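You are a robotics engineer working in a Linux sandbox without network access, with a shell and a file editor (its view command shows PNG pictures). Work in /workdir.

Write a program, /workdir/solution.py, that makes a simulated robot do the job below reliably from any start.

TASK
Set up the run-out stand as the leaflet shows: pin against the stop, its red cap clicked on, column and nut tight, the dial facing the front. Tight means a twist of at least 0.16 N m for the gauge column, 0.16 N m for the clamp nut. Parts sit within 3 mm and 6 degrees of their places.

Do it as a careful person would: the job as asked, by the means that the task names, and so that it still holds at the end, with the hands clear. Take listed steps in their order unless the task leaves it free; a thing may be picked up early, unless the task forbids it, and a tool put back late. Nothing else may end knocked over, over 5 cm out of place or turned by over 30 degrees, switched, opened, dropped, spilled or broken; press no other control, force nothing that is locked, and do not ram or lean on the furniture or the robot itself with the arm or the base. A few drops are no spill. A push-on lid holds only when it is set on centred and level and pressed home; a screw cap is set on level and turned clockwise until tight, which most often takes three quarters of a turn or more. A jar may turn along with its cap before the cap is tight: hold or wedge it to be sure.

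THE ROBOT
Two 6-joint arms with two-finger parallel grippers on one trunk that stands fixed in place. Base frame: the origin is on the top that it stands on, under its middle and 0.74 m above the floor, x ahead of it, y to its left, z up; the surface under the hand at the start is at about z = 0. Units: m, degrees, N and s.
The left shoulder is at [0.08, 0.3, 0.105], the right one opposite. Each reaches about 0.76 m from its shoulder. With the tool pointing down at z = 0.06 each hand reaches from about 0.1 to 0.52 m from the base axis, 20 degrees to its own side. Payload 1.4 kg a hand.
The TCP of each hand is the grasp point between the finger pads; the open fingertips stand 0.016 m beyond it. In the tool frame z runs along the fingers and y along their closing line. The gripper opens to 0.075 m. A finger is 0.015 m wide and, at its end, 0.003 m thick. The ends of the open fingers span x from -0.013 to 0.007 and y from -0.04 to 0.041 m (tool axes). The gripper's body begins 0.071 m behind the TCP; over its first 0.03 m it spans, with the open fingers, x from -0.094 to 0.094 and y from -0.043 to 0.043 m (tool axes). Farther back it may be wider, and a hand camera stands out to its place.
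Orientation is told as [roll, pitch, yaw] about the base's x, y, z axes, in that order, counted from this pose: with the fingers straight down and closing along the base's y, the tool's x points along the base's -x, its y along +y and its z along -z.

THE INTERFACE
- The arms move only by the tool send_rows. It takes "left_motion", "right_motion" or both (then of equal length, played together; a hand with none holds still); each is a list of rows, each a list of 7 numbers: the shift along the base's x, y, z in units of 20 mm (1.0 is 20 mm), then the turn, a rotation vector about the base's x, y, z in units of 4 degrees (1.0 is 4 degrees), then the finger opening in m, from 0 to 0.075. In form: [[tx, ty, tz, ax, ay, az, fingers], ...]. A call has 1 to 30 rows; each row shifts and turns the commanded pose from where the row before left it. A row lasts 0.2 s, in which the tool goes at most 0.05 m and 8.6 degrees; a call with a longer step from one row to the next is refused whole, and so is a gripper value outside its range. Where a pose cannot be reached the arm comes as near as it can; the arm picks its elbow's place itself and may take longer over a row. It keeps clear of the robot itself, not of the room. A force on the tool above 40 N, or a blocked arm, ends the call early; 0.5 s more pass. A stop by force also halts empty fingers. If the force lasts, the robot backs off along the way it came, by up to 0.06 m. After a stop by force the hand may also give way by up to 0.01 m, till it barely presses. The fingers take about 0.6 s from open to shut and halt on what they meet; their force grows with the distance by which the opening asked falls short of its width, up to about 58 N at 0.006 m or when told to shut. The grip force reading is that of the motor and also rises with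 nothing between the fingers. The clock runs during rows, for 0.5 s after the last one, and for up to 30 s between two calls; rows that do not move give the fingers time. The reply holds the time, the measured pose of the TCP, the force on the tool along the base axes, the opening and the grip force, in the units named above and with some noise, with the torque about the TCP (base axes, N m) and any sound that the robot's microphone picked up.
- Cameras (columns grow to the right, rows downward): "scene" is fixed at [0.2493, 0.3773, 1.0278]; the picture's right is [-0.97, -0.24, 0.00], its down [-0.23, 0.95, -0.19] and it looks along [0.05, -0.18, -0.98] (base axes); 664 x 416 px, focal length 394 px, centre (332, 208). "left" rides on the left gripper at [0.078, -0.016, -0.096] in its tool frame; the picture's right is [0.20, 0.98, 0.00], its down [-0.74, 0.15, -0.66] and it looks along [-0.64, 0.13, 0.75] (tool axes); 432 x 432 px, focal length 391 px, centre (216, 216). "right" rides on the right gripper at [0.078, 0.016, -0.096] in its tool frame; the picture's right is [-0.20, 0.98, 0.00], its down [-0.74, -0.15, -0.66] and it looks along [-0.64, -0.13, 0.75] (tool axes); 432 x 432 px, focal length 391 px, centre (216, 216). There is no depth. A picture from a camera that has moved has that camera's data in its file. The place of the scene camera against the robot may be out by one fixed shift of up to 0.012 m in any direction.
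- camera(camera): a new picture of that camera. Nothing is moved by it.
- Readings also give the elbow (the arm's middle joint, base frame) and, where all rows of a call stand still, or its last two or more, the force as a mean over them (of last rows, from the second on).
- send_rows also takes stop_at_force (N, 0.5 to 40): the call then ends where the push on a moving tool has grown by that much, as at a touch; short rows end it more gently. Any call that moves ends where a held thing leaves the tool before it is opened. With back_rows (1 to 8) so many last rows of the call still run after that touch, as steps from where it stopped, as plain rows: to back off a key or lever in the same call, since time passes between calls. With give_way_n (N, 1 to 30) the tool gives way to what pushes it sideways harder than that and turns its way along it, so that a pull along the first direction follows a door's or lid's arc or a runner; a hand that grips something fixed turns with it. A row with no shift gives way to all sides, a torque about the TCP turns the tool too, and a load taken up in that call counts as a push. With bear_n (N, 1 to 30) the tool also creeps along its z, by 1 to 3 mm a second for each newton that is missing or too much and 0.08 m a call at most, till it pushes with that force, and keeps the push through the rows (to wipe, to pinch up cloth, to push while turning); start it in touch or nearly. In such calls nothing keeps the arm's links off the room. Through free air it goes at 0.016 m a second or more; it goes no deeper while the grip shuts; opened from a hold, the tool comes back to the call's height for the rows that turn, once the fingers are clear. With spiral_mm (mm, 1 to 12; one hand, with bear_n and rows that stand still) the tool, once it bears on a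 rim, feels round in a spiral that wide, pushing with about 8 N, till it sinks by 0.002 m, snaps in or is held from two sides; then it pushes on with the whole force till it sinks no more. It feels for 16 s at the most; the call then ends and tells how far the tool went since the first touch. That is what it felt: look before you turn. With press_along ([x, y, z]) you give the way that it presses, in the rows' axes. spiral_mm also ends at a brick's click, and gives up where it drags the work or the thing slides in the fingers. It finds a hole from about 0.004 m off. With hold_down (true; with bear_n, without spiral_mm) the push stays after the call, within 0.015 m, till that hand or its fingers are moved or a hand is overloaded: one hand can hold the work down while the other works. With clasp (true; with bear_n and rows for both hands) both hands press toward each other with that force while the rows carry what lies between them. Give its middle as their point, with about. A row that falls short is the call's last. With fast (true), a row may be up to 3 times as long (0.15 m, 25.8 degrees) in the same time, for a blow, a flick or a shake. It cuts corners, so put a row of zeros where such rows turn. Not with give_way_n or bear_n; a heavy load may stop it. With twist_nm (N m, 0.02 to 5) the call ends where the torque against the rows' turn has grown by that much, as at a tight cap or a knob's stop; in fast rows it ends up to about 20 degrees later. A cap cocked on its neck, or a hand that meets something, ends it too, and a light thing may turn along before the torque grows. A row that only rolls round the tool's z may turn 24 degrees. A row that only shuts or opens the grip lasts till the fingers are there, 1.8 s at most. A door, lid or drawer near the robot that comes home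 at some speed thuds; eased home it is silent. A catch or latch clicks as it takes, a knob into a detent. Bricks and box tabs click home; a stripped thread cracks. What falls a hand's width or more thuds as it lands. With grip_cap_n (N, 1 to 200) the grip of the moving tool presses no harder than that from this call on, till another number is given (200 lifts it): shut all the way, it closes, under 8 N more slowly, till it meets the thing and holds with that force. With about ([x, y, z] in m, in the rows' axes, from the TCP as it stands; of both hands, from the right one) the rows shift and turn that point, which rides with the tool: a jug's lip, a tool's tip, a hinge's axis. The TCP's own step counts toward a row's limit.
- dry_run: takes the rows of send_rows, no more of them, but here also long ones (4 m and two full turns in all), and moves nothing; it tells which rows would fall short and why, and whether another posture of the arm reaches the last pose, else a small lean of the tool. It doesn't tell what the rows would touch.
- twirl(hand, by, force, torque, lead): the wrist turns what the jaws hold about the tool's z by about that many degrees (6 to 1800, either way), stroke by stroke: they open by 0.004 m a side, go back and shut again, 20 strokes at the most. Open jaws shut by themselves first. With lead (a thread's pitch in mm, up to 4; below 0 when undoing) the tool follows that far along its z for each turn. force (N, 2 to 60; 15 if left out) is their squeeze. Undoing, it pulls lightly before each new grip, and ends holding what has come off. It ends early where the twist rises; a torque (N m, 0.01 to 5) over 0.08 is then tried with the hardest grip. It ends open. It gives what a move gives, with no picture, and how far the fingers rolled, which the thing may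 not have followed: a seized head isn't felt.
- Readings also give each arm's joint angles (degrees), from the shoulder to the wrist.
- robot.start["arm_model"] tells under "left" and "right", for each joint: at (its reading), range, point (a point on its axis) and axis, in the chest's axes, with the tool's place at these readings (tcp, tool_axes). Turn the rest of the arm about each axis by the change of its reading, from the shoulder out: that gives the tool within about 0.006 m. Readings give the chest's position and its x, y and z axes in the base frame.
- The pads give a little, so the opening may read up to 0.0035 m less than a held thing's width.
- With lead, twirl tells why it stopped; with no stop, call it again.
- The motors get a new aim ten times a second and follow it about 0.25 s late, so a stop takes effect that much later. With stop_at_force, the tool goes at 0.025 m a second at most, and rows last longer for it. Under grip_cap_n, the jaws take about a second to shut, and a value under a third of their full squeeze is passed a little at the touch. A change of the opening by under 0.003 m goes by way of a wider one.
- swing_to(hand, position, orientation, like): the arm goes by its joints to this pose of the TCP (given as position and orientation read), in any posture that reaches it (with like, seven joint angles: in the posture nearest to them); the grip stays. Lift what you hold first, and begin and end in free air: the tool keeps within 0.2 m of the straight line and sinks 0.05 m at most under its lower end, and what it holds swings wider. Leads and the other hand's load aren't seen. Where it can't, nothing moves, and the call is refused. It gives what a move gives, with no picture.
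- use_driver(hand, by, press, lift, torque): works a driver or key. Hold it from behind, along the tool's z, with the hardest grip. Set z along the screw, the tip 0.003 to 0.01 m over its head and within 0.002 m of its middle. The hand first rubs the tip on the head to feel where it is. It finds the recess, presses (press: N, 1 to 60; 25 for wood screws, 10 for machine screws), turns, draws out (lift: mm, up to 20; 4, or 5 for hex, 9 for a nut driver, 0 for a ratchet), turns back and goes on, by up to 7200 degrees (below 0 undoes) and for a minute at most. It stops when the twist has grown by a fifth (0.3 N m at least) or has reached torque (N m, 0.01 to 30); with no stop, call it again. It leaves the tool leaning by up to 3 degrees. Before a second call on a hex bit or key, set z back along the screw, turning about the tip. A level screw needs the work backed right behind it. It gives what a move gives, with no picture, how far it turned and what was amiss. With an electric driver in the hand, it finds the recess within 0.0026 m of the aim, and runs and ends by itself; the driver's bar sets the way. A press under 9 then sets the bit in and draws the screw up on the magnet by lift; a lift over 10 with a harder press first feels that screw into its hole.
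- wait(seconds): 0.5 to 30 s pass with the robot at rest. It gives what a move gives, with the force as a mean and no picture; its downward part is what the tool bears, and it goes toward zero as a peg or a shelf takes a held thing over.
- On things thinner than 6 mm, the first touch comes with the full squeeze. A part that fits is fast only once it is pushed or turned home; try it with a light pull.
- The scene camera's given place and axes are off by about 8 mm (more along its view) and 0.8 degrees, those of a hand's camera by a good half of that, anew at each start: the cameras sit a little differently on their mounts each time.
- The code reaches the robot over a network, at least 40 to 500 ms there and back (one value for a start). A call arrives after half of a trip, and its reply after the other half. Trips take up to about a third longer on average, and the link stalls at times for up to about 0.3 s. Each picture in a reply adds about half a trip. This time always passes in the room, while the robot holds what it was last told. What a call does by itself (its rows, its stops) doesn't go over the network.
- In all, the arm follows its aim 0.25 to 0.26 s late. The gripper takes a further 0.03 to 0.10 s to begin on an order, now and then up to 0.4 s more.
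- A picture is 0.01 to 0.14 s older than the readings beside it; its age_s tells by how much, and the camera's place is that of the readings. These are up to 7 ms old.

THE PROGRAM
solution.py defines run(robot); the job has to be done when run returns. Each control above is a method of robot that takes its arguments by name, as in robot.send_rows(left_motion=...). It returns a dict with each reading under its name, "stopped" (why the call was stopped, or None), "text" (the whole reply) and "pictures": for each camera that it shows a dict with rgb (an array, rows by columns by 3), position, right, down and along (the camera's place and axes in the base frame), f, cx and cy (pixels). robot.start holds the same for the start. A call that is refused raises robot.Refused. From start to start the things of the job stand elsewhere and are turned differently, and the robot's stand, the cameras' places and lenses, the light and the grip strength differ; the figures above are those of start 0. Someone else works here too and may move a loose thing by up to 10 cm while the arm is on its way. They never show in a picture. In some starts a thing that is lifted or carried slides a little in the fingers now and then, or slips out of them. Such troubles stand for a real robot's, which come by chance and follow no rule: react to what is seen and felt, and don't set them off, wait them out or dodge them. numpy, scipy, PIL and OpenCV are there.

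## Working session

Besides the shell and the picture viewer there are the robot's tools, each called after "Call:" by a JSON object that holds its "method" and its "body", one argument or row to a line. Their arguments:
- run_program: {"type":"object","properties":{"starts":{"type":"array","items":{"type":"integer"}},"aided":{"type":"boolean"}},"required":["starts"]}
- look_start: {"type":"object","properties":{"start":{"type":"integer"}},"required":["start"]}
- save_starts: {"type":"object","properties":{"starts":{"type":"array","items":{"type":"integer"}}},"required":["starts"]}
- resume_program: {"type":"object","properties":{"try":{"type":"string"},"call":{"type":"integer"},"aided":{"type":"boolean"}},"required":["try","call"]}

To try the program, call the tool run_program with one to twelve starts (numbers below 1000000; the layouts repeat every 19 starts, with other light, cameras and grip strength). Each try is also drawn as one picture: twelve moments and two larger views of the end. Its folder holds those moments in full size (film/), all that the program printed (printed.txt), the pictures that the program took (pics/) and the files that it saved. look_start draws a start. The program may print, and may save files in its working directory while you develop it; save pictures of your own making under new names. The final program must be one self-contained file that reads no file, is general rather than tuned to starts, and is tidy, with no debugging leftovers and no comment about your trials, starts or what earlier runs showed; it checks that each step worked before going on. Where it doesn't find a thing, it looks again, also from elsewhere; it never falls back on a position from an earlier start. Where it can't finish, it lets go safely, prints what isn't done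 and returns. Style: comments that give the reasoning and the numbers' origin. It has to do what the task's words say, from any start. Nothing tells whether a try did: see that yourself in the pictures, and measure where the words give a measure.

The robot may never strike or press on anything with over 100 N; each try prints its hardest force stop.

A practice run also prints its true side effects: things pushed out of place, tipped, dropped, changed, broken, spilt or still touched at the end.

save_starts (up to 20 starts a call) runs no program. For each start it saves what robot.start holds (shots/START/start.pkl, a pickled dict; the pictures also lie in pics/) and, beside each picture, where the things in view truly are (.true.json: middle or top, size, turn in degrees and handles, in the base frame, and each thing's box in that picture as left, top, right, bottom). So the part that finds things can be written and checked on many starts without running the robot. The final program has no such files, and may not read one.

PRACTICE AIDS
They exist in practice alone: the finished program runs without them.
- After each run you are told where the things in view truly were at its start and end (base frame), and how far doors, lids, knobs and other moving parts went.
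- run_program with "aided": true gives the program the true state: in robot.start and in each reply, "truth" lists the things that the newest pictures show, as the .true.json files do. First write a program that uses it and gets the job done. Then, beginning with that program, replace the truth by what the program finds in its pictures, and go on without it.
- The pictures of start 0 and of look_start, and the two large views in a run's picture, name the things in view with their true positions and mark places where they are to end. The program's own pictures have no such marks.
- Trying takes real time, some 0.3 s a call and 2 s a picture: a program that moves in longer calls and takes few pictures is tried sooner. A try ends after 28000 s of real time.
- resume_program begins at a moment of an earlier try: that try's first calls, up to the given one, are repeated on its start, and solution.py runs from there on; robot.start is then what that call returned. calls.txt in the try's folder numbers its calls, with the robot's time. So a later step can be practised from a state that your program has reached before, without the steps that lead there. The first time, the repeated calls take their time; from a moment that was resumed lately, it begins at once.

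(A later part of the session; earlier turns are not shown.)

```bash
cd /workdir && wc -l src/*.py && cat src/h_fitter.py
```

```text
   266 src/a_geometry.py
   212 src/b_parts.py
   172 src/c_arm.py
   205 src/d_view.py
   393 src/e_hand.py
   196 src/f_bench.py
   361 src/g_finder.py
   497 src/h_fitter.py
   127 src/i_job.py
  2429 total


# ---------------------------------------------------------------- picking up and fitting

BACK = at(0, 0, -45)        # from here the camera sees a part just beyond the fingertips
PLAY = 0.02                 # how much wider than a part the fingers come to it
HOVER = 0.014               # the gap at which a part is first held over its place


class Planner:
    """Finds grips that serve at both ends of a carry, and rests for a change of grip where there are none."""
    REGRIP = 5.0        # the cost of one more carry

    def __init__(self, bench, thing, grips):
        self.bench, self.thing, self.kind, self.grips = bench, thing, thing.kind, grips
        self.poses, self.widths, self.liking = map(np.array, zip(*grips))
        self.space = functools.cache(lambda gap: bench.space(min(gap, OPEN), False, [thing]))

    def access(self, place, play, through=True):
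        """For each grip and each turn of the part, what it costs to have the hand on it at a place.

        With through, the way in and out counts too, and whether the camera sees the part from there.
        """
        poses = place.pose @ self.kind.turns @ self.poses[:, None]
        costs, out = np.full(poses.shape[:2], np.inf), (place.depth + HOVER) * place.way
        level = 0.75 if self.kind is ARM else 0.6       # how far the closing line may be from level, as a sine
        for width in set(self.widths):
            space = self.space(width + play)
            ok = (self.widths == width)[:, None] & (poses[..., 2, 2] < 0.1) & (abs(poses[..., 2, 1]) < level)
            costs[ok] = space.cost(poses[ok][:, None])
            ok &= costs < np.inf
            if through and ok.any():
                T, survey = poses[ok], self.bench.survey
                costs[ok] += space.cost(np.stack([shifted(T, out / 2), shifted(T, out), T @ at(0, 0, -22), T @ BACK], 1))
                costs[ok] += 1.5 * space.obstacles.hides(T[:, :3, 3], (T @ BACK @ survey.mount)[:, :3, 3])
                costs[ok] += 0.3 * abs(survey.motor_joints(T)[:, 4:]).sum(1)
        return costs

    def seating(self, goal):
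        """The same for the part's final place; what is screwed on needs room for a long clockwise stroke."""
        costs = self.access(goal, PLAY / 2)
        if self.kind in SCREWED:
            free = self.access(goal, PLAY, False) < 2
            run = np.cumprod([np.roll(free, steps, 1) for steps in range(12)], 0).sum(0)
            costs += np.where(run > 3, 0.7 * (12 - run), np.inf)
        return costs

    def releases(self, rest):
        """The poses in which a part may be let go to come to a rest: just so, a little higher, or leaning."""
        if rest.depth or rest.ends is not None:
            return [rest]
        pose = rest.pose
        places = [rest, rest._replace(pose=shifted(pose, 0.004 * Z), cost=rest.cost + 4, ends=pose)]
        points, middle = apply(pose, np.concatenate(self.kind.shape.corners)), apply(pose, self.kind.balance)
        base = points[points[:, 2] < 0.0015]
        for side in np.r_[pose[:3, :3].T, -pose[:3, :3].T] if len(base) else ():
            edge = base[(base @ side).argmax()]
            reach = (edge - middle) @ side
            # It stays 12 degrees short of tipping over that edge, and its middle falls 2 cm at the most.
            lean = min(np.arctan2(reach, middle[2]) / DEG - 12, np.arctan2(0.02, reach) / DEG, 45)
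            if abs(side[2]) < 0.1 and lean > 8:
                R = about(unit(np.cross(Z, side)), lean)
                leaning = frame(R, edge - R @ edge) @ pose
                lift = -apply(leaning, np.concatenate(self.kind.shape.corners))[:, 2].min()
                places.append(Place(shifted(leaning, lift * Z), cost=rest.cost + 4, ends=pose))
        return places

    def rests(self, setting, loosely):
        """The rests from which the part can get to its place, each at the cost of that.

        With them come the costs of each grip for the next leg. Loosely counts on more than the exact rests.
        """
        rests = self.bench.rests(self.thing)
        holds = np.array([self.access(rest, PLAY).min(1) for rest in rests]).reshape(len(rests), len(self.grips))
        takes, puts = holds + 0.5 * self.liking + self.REGRIP, holds + np.array([rest.cost for rest in rests])[:, None]
        onward, eased = (takes + setting).min(1), set()
        for _ in range(5):      # rests from which the place is reached in one leg, in two, and so on
            for i in [i for i in np.argsort(onward + 50 * np.isin(range(len(rests)), list(eased))) if onward[i] < np.inf][:14 * loosely]:
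                if i not in eased:
                    puts[i] = np.min([self.access(place, PLAY / 2).min(1) + place.cost for place in self.releases(rests[i])], 0)
                    eased.add(i)
            leg = (puts + onward[:, None]).min(0, initial=np.inf)
            onward = np.minimum(onward, (takes + leg).min(1))
        return [rest._replace(cost=rest.cost + cost) for rest, cost in zip(rests, onward) if cost < np.inf], leg

    def setting(self, goal):
        return self.seating(goal).min(1) + self.liking

    def first_leg(self, start, goal):
        """The rests to choose from if the part cannot go straight to its place, and the picks that get it there.

        A pick is a grip, a turn of the part as it lies, and the fingers' play; the best comes first.
        """
        plays, setting = (PLAY, 0.35 * PLAY), self.setting(goal)
        taking = np.array([self.access(start, play) + 3 * (play < PLAY) for play in plays])
        least, rests, leg = taking.min((0, 2)), [], setting
        for loosely, fair in (False, self.REGRIP + 3), (True, 6 * self.REGRIP):
            if (least + leg).min() > fair and least.min() < np.inf:
                places, costs = self.rests(setting, loosely)
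                if (least + costs + 0.5 * self.liking).min() < (least + leg).min():
                    rests, leg = places, costs + 0.5 * self.liking
        log(' plan', self.kind.name, 'direct %.1f' % (least + setting).min(), *(['via %.1f' % (least + leg).min(), len(rests)] if rests else []))  #dbg
        if (least + leg).min() == np.inf:       # from somewhere else it may go better
            rests, leg = None, self.liking
        total = taking + leg[:, None]
        order = zip(*np.unravel_index(np.argsort(total, None)[:12], total.shape))
        return rests, [(self.grips[g], self.kind.turns[i], plays[p]) for p, g, i in order if total[p, g, i] < np.inf]


class Fitter:
    """Takes a part from where it is to its place."""
    PITCH = 0.00125         # of the M8 threads
    TWIST = 0.3             # nearly twice what is asked, as the torque is only reckoned from the motors
    STROKE = 204            # degrees that the 30 rows of one call turn

    def __init__(self, bench):
        self.bench, self.hand, self.survey = bench, bench.hand, bench.survey
        self.looked_for = None      # the part that a search has just found; a fainter match will do for it
        self.first_hold = None      # how the part lay in the fingers as they closed, or after it last slid
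        self.exit = None            # the straight way out of the tight place that the hand is in

    def withdraw(self):
        exit, self.exit = self.exit, None
        if exit is not None:
            self.hand.line(exit, 0.006)
        self.hand.resume()

    def grasp(self, thing, picks, out):
        """Close the fingers on a part, by the first of the picks that the arm can get to."""
        bench, hand = self.bench, self.hand
        bench.watch()
        for grip, turn, play in picks:
            T, gap = bench.pose(thing) @ turn @ grip.pose, min(OPEN, grip.width + play)
            space, hand.opening = bench.space(max(gap, hand.gap)), gap
            if space.go(T @ BACK, then=[T, shifted(T, out)]):
                break
        else:
            raise Cornered(thing)
        log(' pick', thing.kind.name, show(grip.pose), (hand.q / DEG).round())  #dbg
        least, self.looked_for = bench.GOOD - 0.05 if thing is self.looked_for else bench.SURE, None
        for _ in range(3):
            view = hand.look()
            if bench.sunk(thing) and any(bench.sight(view, holder) for holder in bench.loose(HOLDER)):
                least = bench.FAINT     # upright steel mirrors the mat, but the holder tells where it is
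            view = bench.unexplained(view, thing)
            match = bench.sight(view, thing, least) or bench.sight(view, thing, bench.SURE, 7)
            if not match:
                raise Missing(thing)
            pose = self.survey.camera(view.q) @ match.pose @ turn
            T = pose @ grip.pose
            if np.linalg.norm((T @ BACK)[:3, 3] - hand.tool[:3, 3]) < 0.008:
                break
            hand.line(T @ BACK)
        bench.watch(view)
        self.exit = T @ BACK
        hand.line(shifted(T @ at(0, 0, -5), 0.005 * Z))
        hand.settle(shifted(T, 0.004 * Z), within=0.0008)       # leaning fingertips would wedge on the mat
        hand.line(T, 0.002)
        hold = inv(hand.tool) @ pose
        self.close(thing, grip.width)
        log('  gripped', hand.gap, hand.reply[hand.side + '_grip_force'], six(offset(inv(grip.pose), hold)))  #dbg
        # The pads centre the part and square it up, but leave it as it was in their own plane.
        slid = offset(np.eye(4), hold @ grip.pose) * [1, 0, 1, 0, 1, 0]
        bench.held = thing
        bench.hold = self.first_hold = nudge(np.eye(4), slid) @ inv(grip.pose)
        self.exit = shifted(T, out)

    def close(self, thing, width):
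        """Shut the fingers, and make sure by their opening that the part is between them."""
        hand, gap = self.hand, self.hand.opening
        hand.grip(0)
        if not -0.005 < hand.gap - width < 0.002:
            log('  closed on', hand.gap)  #dbg
            hand.grip(gap)
            raise Missing(thing)
        hand.width = width

    def open(self, play=PLAY / 2):
        """Take the push off and let go; the map then has the part where the fingers had it."""
        bench, hand = self.bench, self.hand
        tool, width, hand.width = hand.tool, hand.width, None
        hand.line(tool)
        hand.grip(width + play)
        bench.enter(bench.held, tool @ bench.hold, doubt(1.5, 1.5))
        bench.held, self.exit = None, tool @ BACK

    def check_hold(self, view):
        """See how the part lies in the fingers now; it may have slid between the pads, most likely downward."""
        bench = self.bench
        kind, screens = bench.held.kind, bench.screens(view, [bench.held])
        down, best, least = np.r_[self.hand.tool[2, :3] * [MM, 0, MM], 0, 0, 0], None, bench.FAINT
        firm, loose = (doubt([mm, 0.4, mm], [0.7, degrees, 0.7]) + sunk ** 2 * np.outer(down, down)
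                       for mm, degrees, sunk in ((0.8, 1.5, 1), (2.5, 7, 4)))
        # Each further possibility has to fit clearly better than the one before.
        for hold, spread in [(self.first_hold, firm), (self.first_hold, loose)] + [(self.first_hold @ twin, firm) for twin in kind.twins]:
            expected = inv(self.survey.mount) @ hold
            match = view.match(kind.shape, expected, carried(hold) @ spread @ carried(hold).T, screens)
            if match and match.score > least:
                best, least, slid = match, match.score + 0.06, spread is loose or hold is not self.first_hold
        if best:
            log('  hold', 'score %.2f len %d' % (best.score, best.length), six(offset(np.eye(4), self.survey.mount @ best.pose @ inv(self.first_hold))), 'SLID' * slid, 'tilt %.1f z %.1f' % (angle((self.survey.camera(view.q) @ best.pose)[:3, 2], Z), apply(self.survey.camera(view.q) @ best.pose, kind.middle)[2] / MM), [(t[2], round(t[0][2] / MM)) for t in true(kind) or []], snap('hold', view, [(kind.shape, best.pose)]))  #dbg
            bench.hold = self.survey.mount @ best.pose
            self.first_hold = bench.hold if slid else self.first_hold
        else:
            log('  hold NOT SEEN', snap('hold', view, [(kind.shape, expected)]))  #dbg
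            self.hand.grip(0)       # a new reading of the opening tells whether it is gone

    def plate_here(self, view):
        """The plate's pose as this very picture has it, so that what is left of the arm's errors cancels."""
        bench = self.bench
        stand, screens = bench.stand(), bench.screens(view, [bench.plate] + bench.fitted())
        expected, covariance = self.survey.expect(view.q, bench.plate.key)
        match = view.match(stand, expected, 2 * covariance + doubt([0.7, 0.7, 0.3], 0.1), screens)
        if match: log('  plate', 'score %.2f len %d' % (match.score, match.length), six(offset(expected, match.pose)), snap('plate', view, [(stand, match.pose)] + ([(bench.held.kind.shape, inv(self.survey.mount) @ bench.hold)] if bench.held else [])))  #dbg
        if not match or match.length < 60:      # too little of it is in view to tell
            return bench.pose(bench.plate)
        if match.score < bench.SURE:            # it may have been pushed along
            spread = doubt([5, 5, 0.3], [0.1, 0.1, 2])
            wide = view.match(stand, expected, covariance + spread, screens)
            if wide and wide.score > max(bench.SURE, match.score + 0.12):
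                log('  plate shifted', 'score %.2f' % wide.score, six(offset(expected, wide.pose)))  #dbg
                match = wide
                bench.enter(bench.plate, bench.pose(bench.plate), spread)
                self.survey.add(bench.plate.key, view.q, match)
            elif match.score < bench.FAINT:
                raise Missing(bench.plate)
        return self.survey.camera(view.q) @ match.pose

    def bring(self, places, final=False):
        """Carry the held part to just before the best of some places; gives that place and the part's turn."""
        bench, kind = self.bench, self.bench.held.kind
        bench.watch()
        planner = Planner(bench, bench.held, [Grip(inv(bench.hold), self.hand.width, 0)])
        places = places if final else [place for rest in places for place in planner.releases(rest)]
        costs = [(planner.seating(place) if final else planner.access(place, PLAY / 2))[0] + place.cost for place in places]
        costs = np.reshape(costs, (len(places), len(kind.turns)))
        for i, j in zip(*np.unravel_index(np.argsort(costs, None)[:6], costs.shape)):
            place, home = places[i], places[i].pose @ kind.turns[j] @ inv(bench.hold)
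            if costs[i, j] < np.inf and bench.space().go(shifted(home, (place.depth + HOVER) * place.way), 0.016, [home]):
                return place, kind.turns[j]
        raise Setback('the arm cannot bring the %s to its place' % kind.name)

    def slide(self, home, way, depth=0, force=0, enough=0.001):
< truncated lines 255-267 >
...trailing is a push of 7 N at the most
            before, level = level, level - (0.005 if 0.007 < level < depth - 0.005 else 0.002)
            hand.line(shifted(home, level * way), 0.0025, shifted(home, before * way))
            note('level %.1f' % (level / MM))  #dbg
        while push <= force and short() > enough and not hand.snapped and np.linalg.norm(hand.force) < 30:
            before = short()
            hand.press(shifted(home, before * way), tip, -push * way)
            note('push %d' % push)  #dbg
            push += 5 * (before - short() < 0.001)
        return short()

    def set_down(self, rests):
        """Lay the held part on the handiest of some rests or, failing that, on the table in any way that it can."""
        bench, hand, thing = self.bench, self.hand, self.bench.held
        place, turn = self.bring([*rests, *bench.makeshift_rests()])
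        log('  set down', show(place.pose), place.ends is not None, 'cost %.0f' % place.cost)  #dbg
        if place.depth:
            self.insert(inv(bench.pose(bench.plate)) @ place.pose)
        else:
            home = place.pose @ turn @ inv(bench.hold)
            self.check_hold(hand.look())
            # A part that has slid a little goes down as the hand is; it rights itself.
            lowest = [apply(pose, np.concatenate(thing.kind.shape.corners))[:, 2].min() for pose in (place.pose, home @ bench.hold)]
            home = shifted(home, (lowest[0] - lowest[1]) * Z)
            self.exit = shifted(home, HOVER * Z)
            hand.settle(shifted(home, 0.004 * Z), within=0.001)
            self.slide(home, Z)
        self.open()
        lying = (place.pose if place.ends is None else place.ends) @ turn
        shift = apply(bench.pose(thing), thing.kind.middle) - apply(place.pose @ turn, thing.kind.middle)
        bench.enter(thing, shifted(lying, shift * [1, 1, 0]), doubt(2, 1.5) if place.ends is None else doubt(4, 4))
        self.withdraw()

    def shove(self, thing):
        """With the shut fingertips, push a part that the fingers cannot get round out into the open."""
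        bench, hand, pose = self.bench, self.hand, self.bench.pose(thing)
        points, middle = shape_balls(thing.kind.shape, pose)[:, :3], apply(pose, thing.kind.balance)
        floor, obstacles, options = max(0, points[:, 2].min()), bench.obstacles([thing]), []
        points[:, 2] = np.maximum(points[:, 2], floor + 0.012)      # so that what it lies on counts as no obstacle
        around, beside = bench.space(0), bench.space(0, but=[thing])
        along = bearing(max(pose[:3, :3].T, key=lambda axis: np.ptp(points[:, :2] @ axis[:2])))
        for way in (about(Z, along + heading)[:, 0] for heading in range(0, 360, 30)):
            lengths = np.arange(0, 0.081, 0.01)
            room = np.array([obstacles.distance(points + length * way) for length in lengths])
            free = np.cumprod(room.min(1) > min(room[0].min(), 0.003) - 0.001)
            worth = free * (np.minimum(room, 0.02).mean(1) / 0.002 - 20 * lengths + 20)
            behind = np.arange(0.1, 0, -0.002)
            touch = behind[(thing.kind.shape.distance(apply(inv(pose), middle - behind[:, None] * way)) < 0.001).argmax()]
            for roll, lean in itertools.product(range(-90, 91, 30), (0, 25)) if worth.argmax() > 1 else ():
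                R = about(Z, bearing(middle - hand.arm.foot)) @ about(Y, -lean) @ about(Z, roll) @ DOWN
                first = frame(R, [*(middle - (touch + 0.014) * way)[:2], floor + 0.006]) @ at(0, 0, -FINGER[0, 0])
                last = shifted(first, (0.008 + lengths[worth.argmax()]) * way)
                cost = around.cost(np.array([[first @ BACK, first @ at(0, 0, -20), first]]), 0.004)[0]
                cost += beside.cost(np.array([[between(first, last, 0.5), last, last @ BACK]]), 0.004)[0]
                options += [(cost - worth.max(), first, last)] * int(cost < np.inf)
        for _, first, last in sorted(options, key=lambda option: option[0])[:5]:
            space, hand.opening = bench.space(), 0
            if space.go(first @ BACK, then=[first, last]):
                log('  shove', show(first), (last - first)[:3, 3] / MM)  #dbg
                bench.enter(thing, shifted(pose, 0.7 * (last - first)[:3, 3]), doubt(10, 10))
                self.exit = first @ BACK
                hand.line(first, 0.004, stop_at_force=12)
                try:
                    hand.line(last, 0.003, stop_at_force=15)
                finally:
                    self.exit = shifted(hand.tool @ BACK, 0.008 * unit(first[:3, 3] - last[:3, 3]))
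                raise Missing(thing)
        raise Setback('the arm cannot get at the ' + thing.kind.name)

    def swing(self, view):
        """How far to the side the gauge arm's front hole lies; the arm has some degrees of play round the column."""
        seat = dict(STEPS)[ARM]
        seen = self.measure(view, next(thing for thing in self.bench.fitted() if thing.kind is ARM), seat)[0]
        return 0 if seen is None else apply(seen, [0, -0.04, 0.016])[0]

    def line_up(self, seat, gap, within=0.0015):
        """Hold the part at a gap before its place, by sight; gives the tool's pose at home and the way out."""
        bench, hand, kind = self.bench, self.hand, self.bench.held.kind
        for _ in range(5):
            view = hand.look()
            self.check_hold(view)
            plate, aside = self.plate_here(view), self.swing(view) if kind is DIAL and gap > kind.depth else 0
            home, way = plate @ shifted(seat, aside * X) @ inv(bench.hold), plate[:3, :3] @ kind.way
            near = shifted(home, gap * way)
            miss = difference(hand.tool @ bench.hold, near @ bench.hold)
            log('  miss', six(miss), 'aside %.1f' % (aside / MM))  #dbg
            if np.linalg.norm(miss[3:]) > 12 * DEG or not bench.space(loaded=False).cost(np.array([[near]]))[0] < np.inf:
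                raise Setback('the %s has turned in the fingers' % kind.name)
            hand.settle(near, bench.hold[:3, 3])
            if np.linalg.norm(miss[:3]) < within:
                break
        return home, way

    def insert(self, seat):
        """Put the held part into its place, or onto the start of its thread; gives the tool's pose at home."""
        bench, hand, kind = self.bench, self.hand, self.bench.held.kind
        # A thread begins up to 7 mm before the seat. The cap snaps at about 15 N; till then the arm bends.
        force, enough = (30, -0.012) if kind is CAP else (15, kind.depth + 0.001 if kind in SCREWED else 0.0015)
        for attempt in range(4):
            home, way = self.line_up(seat, kind.depth + 0.004)
            self.exit, pose = shifted(home, (kind.depth + 0.008) * way), home @ bench.hold
            short = self.slide(home, way, kind.depth, force, enough)
            if short > enough and not hand.snapped:     # it may be home all the same, if it has slid in the fingers
                self.check_hold(hand.look())
                short = (hand.tool @ bench.hold - pose)[:3, 3] @ way
            if short > max(enough, 0.004) and attempt % 2:      # sight has failed twice: feel for the hole
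                hand.line(hand.tool)
                hand.send([hand.aim] * 3, bear_n=10, spiral_mm=3, press_along=(-way).tolist())
                home = shifted(hand.tool, -((hand.tool @ bench.hold - pose)[:3, 3] @ way) * way)
                short = self.slide(home, way, kind.depth, force, enough)
            log('  insert', kind.name, attempt, 'short %.1f' % (short / MM), hand.snapped)  #dbg
            if hand.snapped or short < enough + 0.0005:
                return pose @ inv(bench.hold)
            hand.line(hand.tool)
            self.withdraw()
        raise Setback('the %s does not go into its place' % kind.name)

    def screw(self, axis):
        """Turn the held part clockwise about the z of its seat, stroke by stroke, until it is tight."""
        bench, hand, thing, hold, width = self.bench, self.hand, self.bench.held, self.bench.hold, self.hand.width

        def tool(degrees, level):
            return axis @ frame(about(Z, degrees), level * Z) @ inv(hold)

        def arc(start, end, level, lead=0.0):
            turns = np.linspace(start, end, 2 + int(abs(end - start) / 7))[1:]
            return self.survey.motor_joints(np.array([tool(a, level + lead * (a - start) / 360) for a in turns]))

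        level, steps = apply(inv(axis), apply(hand.tool, hold[:3, 3]))[2], np.arange(6, self.STROKE + 1, 6)
        space = bench.space(width + PLAY, False, [thing])
        forth, back = (np.cumprod(space.cost(np.array([[tool(sense * a, level), tool(sense * a, 0)] for a in steps])) < 2.5).sum() * 6
                       for sense in (-1, 1))
        while forth > 0 and not hand.allowed(arc(0, -forth, level)):
            forth -= 12
        back = min(back, self.STROKE - forth)
        while back > 0 and not hand.allowed(arc(0, back, level)):
            back -= 12
        log('  strokes', forth, back, 'level %.1f' % (level / MM))  #dbg
        start, total, press, tight = 0, 0, 0.003, False
        while not tight and total < 10 * 360 and forth + back > 40:     # neither thread has more than six turns
            try:
                stopped = hand.follow(arc(start, -forth, level - press, self.PITCH), twist_nm=self.TWIST) or ''
                now = inv(axis) @ hand.tool @ hold
                turned = (start - bearing(now[:3, 0]) + 30) % 360 - 30
                log('   stroke', stopped[:60], 'turned %.0f' % turned, show(now), hand.force, hand.moment)  #dbg
            finally:        # what is on its thread cannot be drawn out
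                self.open(0.014)
            hand.resume()
            # A stop that comes again at once with a new grip is the seat, not a snag.
            tight, total = 'torque' in stopped and turned < 25 and total > 0, total + max(turned, 30)
            level, press = max(0, level - self.PITCH * turned / 360), 0.0015
            hand.must(arc(start - turned, 0 if tight else back, level))
            self.exit, start = hand.tool @ BACK, back
            if not tight:
                hand.settle(tool(start, level), hold[:3, 3], 0.001, 2)
                self.close(thing, width)
                bench.held = thing
        if not tight:
            self.open()
            raise Setback('the %s does not get tight' % thing.kind.name)

    def measure(self, view, thing, seat):
        """Where on the plate a picture shows a part that should be at a seat, and how far off that looks."""
        kind = thing.kind
        plate = inv(self.survey.camera(view.q)) @ self.plate_here(view)
        spread = in_axes(doubt(1 + 2.5 * kind.way, 2), seat[:3, :3])
        match = view.match(kind.shape, plate @ seat, spread, self.bench.screens(view, [thing]))
        if match: log('  seat', kind.name, 'score %.2f len %d' % (match.score, match.length), 'off %.1f' % (view.apart(kind.shape, plate @ seat, match.pose) / MM), six(offset(plate @ seat, match.pose)), snap('seat', view, [(kind.shape, match.pose)]))  #dbg
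        if match and match.score > self.bench.GOOD:
            return inv(plate) @ match.pose, view.apart(kind.shape, plate @ seat, match.pose)
        return None, np.inf

    def confirm(self, thing, seat):
        """See that a part sits at its seat: from where the hand is and, in doubt, from either side."""
        bench, kind, found = self.bench, thing.kind, None
        for heading in None, -50, 50:
            middle = apply(bench.pose(bench.plate) @ seat, kind.middle)
            view = self.hand.look() if heading is None else bench.inspect(middle, heading, 55, 0.2)
            seen, off = self.measure(view, thing, seat) if view else (None, np.inf)
            found = found if seen is None else seen
            if off < (0.006 if kind is ARM else 0.002):     # the gauge arm's front droops till the nut clamps it
                thing.seat = seen if kind is ARM else seat
                return
        if found is None:
            thing.seat = None
            raise Missing(thing)
        bench.enter(thing, bench.pose(bench.plate) @ found, doubt(1, 1.5))
        raise Setback('the %s does not sit right' % kind.name)

    def goal(self, kind, seat):
        plate = self.bench.pose(self.bench.plate)
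        return Place(plate @ seat, plate[:3, :3] @ kind.way, kind.depth)

    def put_away(self, seat):
        """Lay the held part down where it can be taken anew."""
        thing = self.bench.held
        planner = Planner(self.bench, thing, thing.kind.grips)
        self.set_down(planner.rests(planner.setting(self.goal(thing.kind, seat)), False)[0])

    def take(self, thing, goal):
        """Get a part into the hand, with a grip that serves at its place; True if it is fast on its thread already."""
        bench, hand, kind = self.bench, self.hand, thing.kind
        for _ in range(6):
            start, away = Place(bench.pose(thing), Z, bench.sunk(thing)), difference(goal.pose, bench.pose(thing))[:3]
            along = away @ goal.way
            partly_in = np.linalg.norm(away - along * goal.way) < 0.01 and -0.006 < along < goal.depth + 0.004
            if partly_in:
                start = Place(start.pose, goal.way, goal.depth - along)
            rests, picks = Planner(bench, thing, kind.grips).first_leg(start, goal)
            self.grasp(thing, picks, (start.depth + HOVER) * start.way)
            gripped = hand.tool
            if partly_in and kind in SCREWED and self.slide(shifted(gripped, 0.008 * Z), -Z) > 0.003:       # a light pull
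                hand.line(gripped)
                return True
            self.withdraw()
            self.check_hold(hand.look())
            if rests == []:
                return False
            self.set_down(bench.rests(thing) if rests is None else rests)
        raise Setback('no grip serves for the ' + kind.name)

    def fit(self, thing, seat):
        """Get a part to its seat, from wherever it lies or from the hand."""
        bench, hand, kind = self.bench, self.hand, thing.kind
        goal = self.goal(kind, seat)
        if not bench.held and self.take(thing, goal):
            self.screw(frame(about(Z, bearing(bench.pose(thing)[:3, 0])), [*bench.pose(thing)[:2, 3], goal.pose[2, 3]]))
        else:
            seat = seat @ self.bring([goal], True)[1]
            clear = 0.003 * (kind is PIN)       # the pin comes down clear of the stop, and is then slid up to it
            home = self.insert(shifted(seat, clear * X))
            if kind in SCREWED:
                self.screw(home @ bench.hold)
            else:
                if clear:
                    along = bench.pose(bench.plate)[:3, 0]
                    self.slide(shifted(hand.tool, -clear * along), along, 0, 5, -0.006)
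                if kind is DIAL:        # the hand centres the play of dial and gauge arm before it lets go
                    self.line_up(seat, 0.0005, 0.0012)
                self.open()
        self.withdraw()
        self.confirm(thing, seat)
```

```bash
cd /workdir && sed -n 253,270p src/h_fitter.py && cat src/b_parts.py
```

```text
        def note(tag):  #dbg
            miss = apply(hand.tool, tip) - apply(home, tip); log('     slide', tag, 'short %.1f' % (short() / MM), ((miss - way * short()) / MM).round(1), six(difference(hand.tool, home))[3:].round(1), hand.force)  #dbg
        level, push, hand.snapped = short(), 5, False
        while level > -0.002 and short() - level < 0.002:       # that much trailing is a push of 7 N at the most
            before, level = level, level - (0.005 if 0.007 < level < depth - 0.005 else 0.002)
            hand.line(shifted(home, level * way), 0.0025, shifted(home, before * way))
            note('level %.1f' % (level / MM))  #dbg
        while push <= force and short() > enough and not hand.snapped and np.linalg.norm(hand.force) < 30:
            before = short()
            hand.press(shifted(home, before * way), tip, -push * way)
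            note('push %d' % push)  #dbg
            push += 5 * (before - short() < 0.001)
        return short()

    def set_down(self, rests):
        """Lay the held part on the handiest of some rests or, failing that, on the table in any way that it can."""
        bench, hand, thing = self.bench, self.hand, self.bench.held
        place, turn = self.bring([*rests, *bench.makeshift_rests()])


# ---------------------------------------------------------------- the hand and the parts, in millimetres

# Cuts through a finger in tool axes: z, x at its back and front, y inside and outside from half the opening.
FINGER = np.array([(13.4, -4.8, 7.0, -0.2, 2.7), (-12.9, -28.6, 6.9, 0.7, 7.5), (-52, -62.7, 7.1, 3.2, 23.7)])
OPEN = 0.075


def fingers(gap):
    shape = Shape(2.5)
    for side in (-1, 1):
        cuts = [np.array([(x, side * (gap / 2 / MM + y), z) for x, y in ((back, i), (front, i), (front, o), (back, o))])
                for z, back, front, i, o in FINGER]
        shape.line(cuts[0][0], cuts[0][1]).line(cuts[0][1], cuts[0][2])
        for a, b in zip(cuts, cuts[1:]):
            shape.solid(np.r_[a, b]).line(a[0], b[0]).line(a[2], b[2]).line(a[1], b[1], weight=0.3)
    return shape


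# The sizes of the parts were measured in close-ups of the hand cameras. Each part's frame lies in the middle
# of its foot. On the plate, x runs from the stop to the cap and y from the front to the back.
PLATE_TOP, PIN_LINE, SOCKET, DOWELS, ROD_HOLE, STUD = 22.0, -33.5, -85.2, 45.1, 8.5, 44.5
HOLDER_TOP, DIAL_HUB = 46.0, 72.5


def base_plate():
    shape = Shape(4).box((-103.9, -65.8, 2.6), (103.9, 65.8, PLATE_TOP))
    shape.spacing = 1.5
    # What shows of a hole in the black plate is the foot of its 1.5 mm chamfer.
    shape.loop([(SOCKET + 8.5 * a, PIN_LINE + 8.5 * b, PLATE_TOP - 1.5) for a, b in ((-1, -1), (1, -1), (1, 1), (-1, 1))], 1.5 * Z)
    shape.ring((0, ROD_HOLE, PLATE_TOP - 1.5), 5.2, sunk=1.5)
    pegs = [(a * DOWELS, PIN_LINE + 13 * b, 3, 6.6) for a in (-1, 1) for b in (-1, 1)] + [(0, STUD, 4, 5.5)]
    for x, y, radius, height in pegs:
        shape.ring((x, y, PLATE_TOP + height), radius).block((x - 2, y - 2, PLATE_TOP), (x + 2, y + 2, PLATE_TOP + 6))
    return shape


def vee_block():
    outline = (-22, 0), (22, 0), (22, 40), (12, 40), (0, 28), (-12, 40), (-22, 40)
    shape = Shape().prism([(-13, y, z) for y, z in outline], 26 * X).block((-13, -22, 0), (13, 22, 28))
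    for side in (-1, 1):
        shape.solid([(x, side * y, z) for x in (-13, 13) for y, z in ((0, 28), (22, 28), (22, 40), (12, 40))])
    return shape


def end_stop():
    return Shape().box((-8, -8, 0), (8, 8, 61.4))


def test_pin():
    # The ends weigh more, as only they tell where along its length it lies.
    return Shape(2.5).lathe([(6, 0.4, 2), (6, 137.8, 2)]).join(pin_step(), np.eye(4))


def pin_step():
    return Shape(1).lathe([(4, 137.8, 0), (4, 149.5, 0.7)])


def red_cap():
    return Shape().lathe([(18, 0, 1), (18, 13.1, 0.5), (15.3, 16.6, 0.5)]).ring((0, 0, 0), 5.2, weight=0.7)


def gauge_column():
    return Shape().lathe([(13.9, 0, 1), (13.7, 15, 1), (8, 15, 0.5), (8, 81.6, 1), (3.8, 81.6, 0), (3.8, 88.6, 0.5)])


def height_sleeve():
    return Shape().lathe([(12, 0, 1), (12, 50.7, 1)]).ring((0, 0, 50.2), 8.4, sunk=0.6)


def guide_rod():
    return Shape(2).lathe([(5, 0.5, 2.5), (5, 93.5, 2.5)])


def gauge_arm():
    return Shape(2.5).box((-15, -54, 0), (15, 54, 15.9)).join(arm_holes(), np.eye(4))


def arm_holes():
    shape = Shape()
    for (y, radius), (face, way) in itertools.product(((38, 8.3), (2, 5.3), (-40, 4.2)), ((15.9, Z), (0, -Z))):
        shape.ring(y * Y + face * Z - way, radius, way, sunk=1).ring(y * Y + face * Z, radius + 1, way, weight=0.5)
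    return shape


def clamp_nut():
    return Shape().lathe([(8.5, 0, 1), (8.5, 9.5, 0), (15.8, 9.5, 1), (15.8, 20.3, 1)]).ring((0, 0, 20.3), 4.5, weight=0.5)


def dial_gauge():
    body = [(25, -9.6, 1), (28, -8.7, 0), (28, -3.6, 1), (27.5, -3.6, 0), (27.5, 9.5, 1)]
    stem = [(1.8, 0, 0.3), (1.8, 17.5, 0), (4, 17.5, 1), (4, 40.4, 0), (6.8, 40.4, 1), (6.8, 46, 0)]
    shape = Shape(2).lathe(body, (0, 0, DIAL_HUB), Y).ring((0, -9.9, DIAL_HUB), 1.9, Y, weight=0.5)
    return shape.lathe(stem).lathe([(3.9, 100, 0), (3.9, 108.5, 1)])


def gauge_holder():
    return Shape(3).box((-88, -27, 0), (88, 27, HOLDER_TOP))


def leaflet():
    shape = Shape(6).prism([(-210, -96, 0), (-210, 96, 0), (-210, 39, 265)], 420 * X)
    shape.solid([(x, y, z) for x in (-210, 210) for y, z in ((-96, 0), (96, 0), (39, 265))])
    return shape


# pose: of the tool in the part's frame; width: of the part between the pads; cost: how much it is disliked.
Grip = namedtuple('Grip', 'pose width cost')
MAT, RED, BLUE, BRASS, GREY = range(5)      # grey stands for white and black too
STEEP = range(-10, 51, 10)


def grips(point, width, tilts, best, heading=0, deep=0, cost=0.0):
    """Grips that bring the pads, deep mm beyond the TCP, to a point of the part.

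    The fingers lean by each tilt toward the heading; the camera then is under them.
    """
    return [Grip(at(*point, about(Z, heading) @ about(Y, -tilt) @ DOWN) @ at(0, 0, -deep), width * MM,
                 cost + abs(tilt - best) / 25) for tilt in tilts]


def makeshifts(point, width, deeps, heading=0, cost=2.0, step=10):
    """Grips from all round, for a part that has fallen over; the nearer to the fingertips, the less sure."""
    return [grips(point, width, [tilt], tilt, heading, deep, cost + deep / 8)[0] for tilt in range(0, 360, step) for deep in deeps]


def rescues(heights, width, deep):
    """Grips toward the ends of a long part, for getting it out of a corner."""
    return [grip for z in heights for grip in grips((0, 0, z), width, (-110, -90, -70, 70, 90, 110), 0, deep=deep, cost=1)]


class Kind:
    """One kind of thing, and how it is handled."""

    def __init__(self, name, shape, folds=1, flips=False, colour=GREY, falls=(), grips=(), depth=0, way=Z):
        self.name, self.shape, self.colour, self.grips = name, shape, colour, grips
        self.depth, self.way = depth * MM, way      # how far it slides home, and from which side of the plate
        points = np.concatenate([*shape.corners, shape.edges[:, :3]])
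        self.middle = (points.min(0) + points.max(0)) / 2
        self.radius = np.linalg.norm(points - self.middle, axis=1).max()
        volumes = [ConvexHull(corners).volume for corners in shape.corners]
        self.balance = np.average([corners.mean(0) for corners in shape.corners], 0, volumes)
        centred = frame(p=self.middle)
        self.turns = np.array([frame(about(Z, 360 * i / folds)) for i in range(folds)])     # that leave it the same
        if flips:
            self.turns = np.r_[self.turns, centred @ frame(about(Y, 180)) @ inv(centred) @ self.turns]
        # How it can lie on the table, with its middle over the origin, and after how many degrees that looks the same.
        self.stances = []
        for R in [np.eye(3), *falls]:
            place = -R @ self.middle * [1, 1, 0] - (points @ R[2]).min() * Z * bool(self.stances)
            self.stances.append((frame(R, place), 360 / (self.turns[:, :3, :3] @ R[2] @ R[2] > 0.999).sum()))


WALL = Shape().block((-900, 90, 0), (900, 300, 900))      # in the leaflet's frame: nothing behind it is safe
ROUND = 24
LYING, ON_EDGE, OVER = about(Y, 90), about(X, 90), about(Y, 180)
PLATE = Kind('base plate', base_plate())
HOLDER = Kind('holder', gauge_holder(), 2)
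LEAFLET = Kind('leaflet', leaflet())
VEE = Kind('vee block', vee_block(), 2, falls=[LYING, ON_EDGE, OVER], depth=9,
           grips=grips((0, 0, 26), 44, STEEP, 5) + grips((0, 0, 22), 26, STEEP, 5, 90, cost=0.5)
           + makeshifts((0, 0, 22), 44, (3, 8)) + makeshifts((0, 0, 20), 26, (2, 7), 90))
STOP = Kind('end stop', end_stop(), 4, True, BRASS, [LYING], depth=11,
            grips=grips((0, 0, 46), 16, STEEP, 10) + makeshifts((0, 0, 38), 16, (7, 10)) + rescues([54], 16, 8))
PIN = Kind('test pin', test_pin(), ROUND, falls=[LYING], depth=7,
           grips=[grip for z in (66, 76, 88) for grip in grips((0, 0, z), 12, range(35, 76, 10), 60, deep=6)
                  + grips((0, 0, z), 12, (-75, -65, -55), -65, deep=6, cost=0.5)]
           + makeshifts((0, 0, 74), 12, (10, 12)) + rescues((20, 46, 102, 126), 12, 11))
CAP = Kind('red cap', red_cap(), ROUND, colour=RED, falls=[OVER, LYING, about(Y, 128)], depth=12, way=X,
           grips=grips((0, 0, 11), 36, (0, 20, 30, 35, 40, 50, 60, 70, 80), 70, deep=9)
           + makeshifts((0, 0, 11), 36, (9,)) + makeshifts((0, 0, 6), 36, (9,)))
COLUMN = Kind('gauge column', gauge_column(), ROUND, falls=[about(Y, 94.2)], depth=7,
              grips=grips((0, 0, 62), 16, STEEP, 0) + makeshifts((0, 0, 42), 16, (6, 9)) + rescues((24, 68), 16, 7))
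SLEEVE = Kind('height sleeve', height_sleeve(), ROUND, True, BLUE, [LYING], depth=74,
              grips=grips((0, 0, 36), 24, STEEP, 10) + grips((0, 0, 26), 24, STEEP, 10, cost=0.5)
              + makeshifts((0, 0, 32), 24, (4, 8)) + rescues([44], 24, 8))
ROD = Kind('guide rod', guide_rod(), ROUND, True, falls=[LYING], depth=11,
           grips=grips((0, 0, 70), 10, STEEP, 20) + grips((0, 0, 80), 10, STEEP, 20)
           + makeshifts((0, 0, 62), 10, (11, 13)) + rescues((47, 84), 10, 12))
ARM = Kind('gauge arm', gauge_arm(), 1, True, falls=[LYING], depth=23,
           grips=[grip for heading in (90, -90) for y in (-36, -25, -14, -3, 8, 20, 32)
                  for grip in grips((0, y, 11), 30, range(-30, 41, 10), 0, heading, 8, (y / 20) ** 2)]
           + [grip._replace(pose=at(0, 0, 8, LYING) @ grip.pose) for heading in (90, -90)
              for y in (-35, 0, 35) for grip in grips((0, y, 9), 16, (-20, 0, 20, 40), 0, heading, 9, 2 + abs(y) / 20)])
NUT = Kind('clamp nut', clamp_nut(), ROUND, falls=[OVER, LYING, about(Y, 52.5)], depth=7,
           grips=grips((0, 0, 15), 32, range(0, 41, 10), 0, deep=5) + makeshifts((0, 0, 15), 32, (7,)) + makeshifts((0, 0, 12), 32, (11,)))
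DIAL = Kind('dial gauge', dial_gauge(), falls=[ON_EDGE, ON_EDGE.T], depth=40,
            grips=grips((0, -2, DIAL_HUB), 56, range(0, 61, 10), 30, 90) + grips((0, 0, 75), 20, range(0, 61, 10), 30, cost=1)
            + grips((0, 0, 75), 20, range(0, 61, 10), 30, 180, cost=1)
            + [grip for heading in (90, -90) for grip in makeshifts((0, 0, DIAL_HUB), 56, (6, 10), heading)])

SCREWED = COLUMN, NUT
# Two parts look much the same end for end: the edges that tell, and the turn that takes one way into the other.
TELLTALES = {PIN: (pin_step().fill(PIN.shape, np.eye(4)), at(0, 0, 138.2, OVER)),
             ARM: (arm_holes().fill(ARM.shape, np.eye(4)), frame(about(Z, 180)))}
HOLES = {PIN: (62, 8), ROD: (8, 18), DIAL: (-62, 6)}      # along the holder, and the height of the hole's floor

# The leaflet's steps, with each part's place on the plate. A 12 mm pin lies 6 * sqrt(2) above the root of a vee.
SEAT = 22.6     # the plate's true top; its edge, which is what shows, is chamfered
PIN_HEIGHT = SEAT + 28 + 8.5
STEPS = [(VEE, at(-DOWELS, PIN_LINE, SEAT)),
         (VEE, at(DOWELS, PIN_LINE, SEAT)),
         (STOP, at(SOCKET, PIN_LINE, SEAT - 11.6)),
         (PIN, at(SOCKET + 8, PIN_LINE, PIN_HEIGHT, LYING)),
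         (CAP, at(SOCKET + 8 + 138, PIN_LINE, PIN_HEIGHT, LYING)),
         (COLUMN, at(0, STUD, SEAT)),
         (SLEEVE, at(0, STUD, SEAT + 16.4)),
         (ROD, at(0, ROD_HOLE, SEAT - 11.6)),
         (ARM, at(0, STUD - 38, SEAT + 67)),
         (NUT, at(0, STUD, SEAT + 83)),
         (DIAL, at(0, PIN_LINE, PIN_HEIGHT + 6.4))]
```

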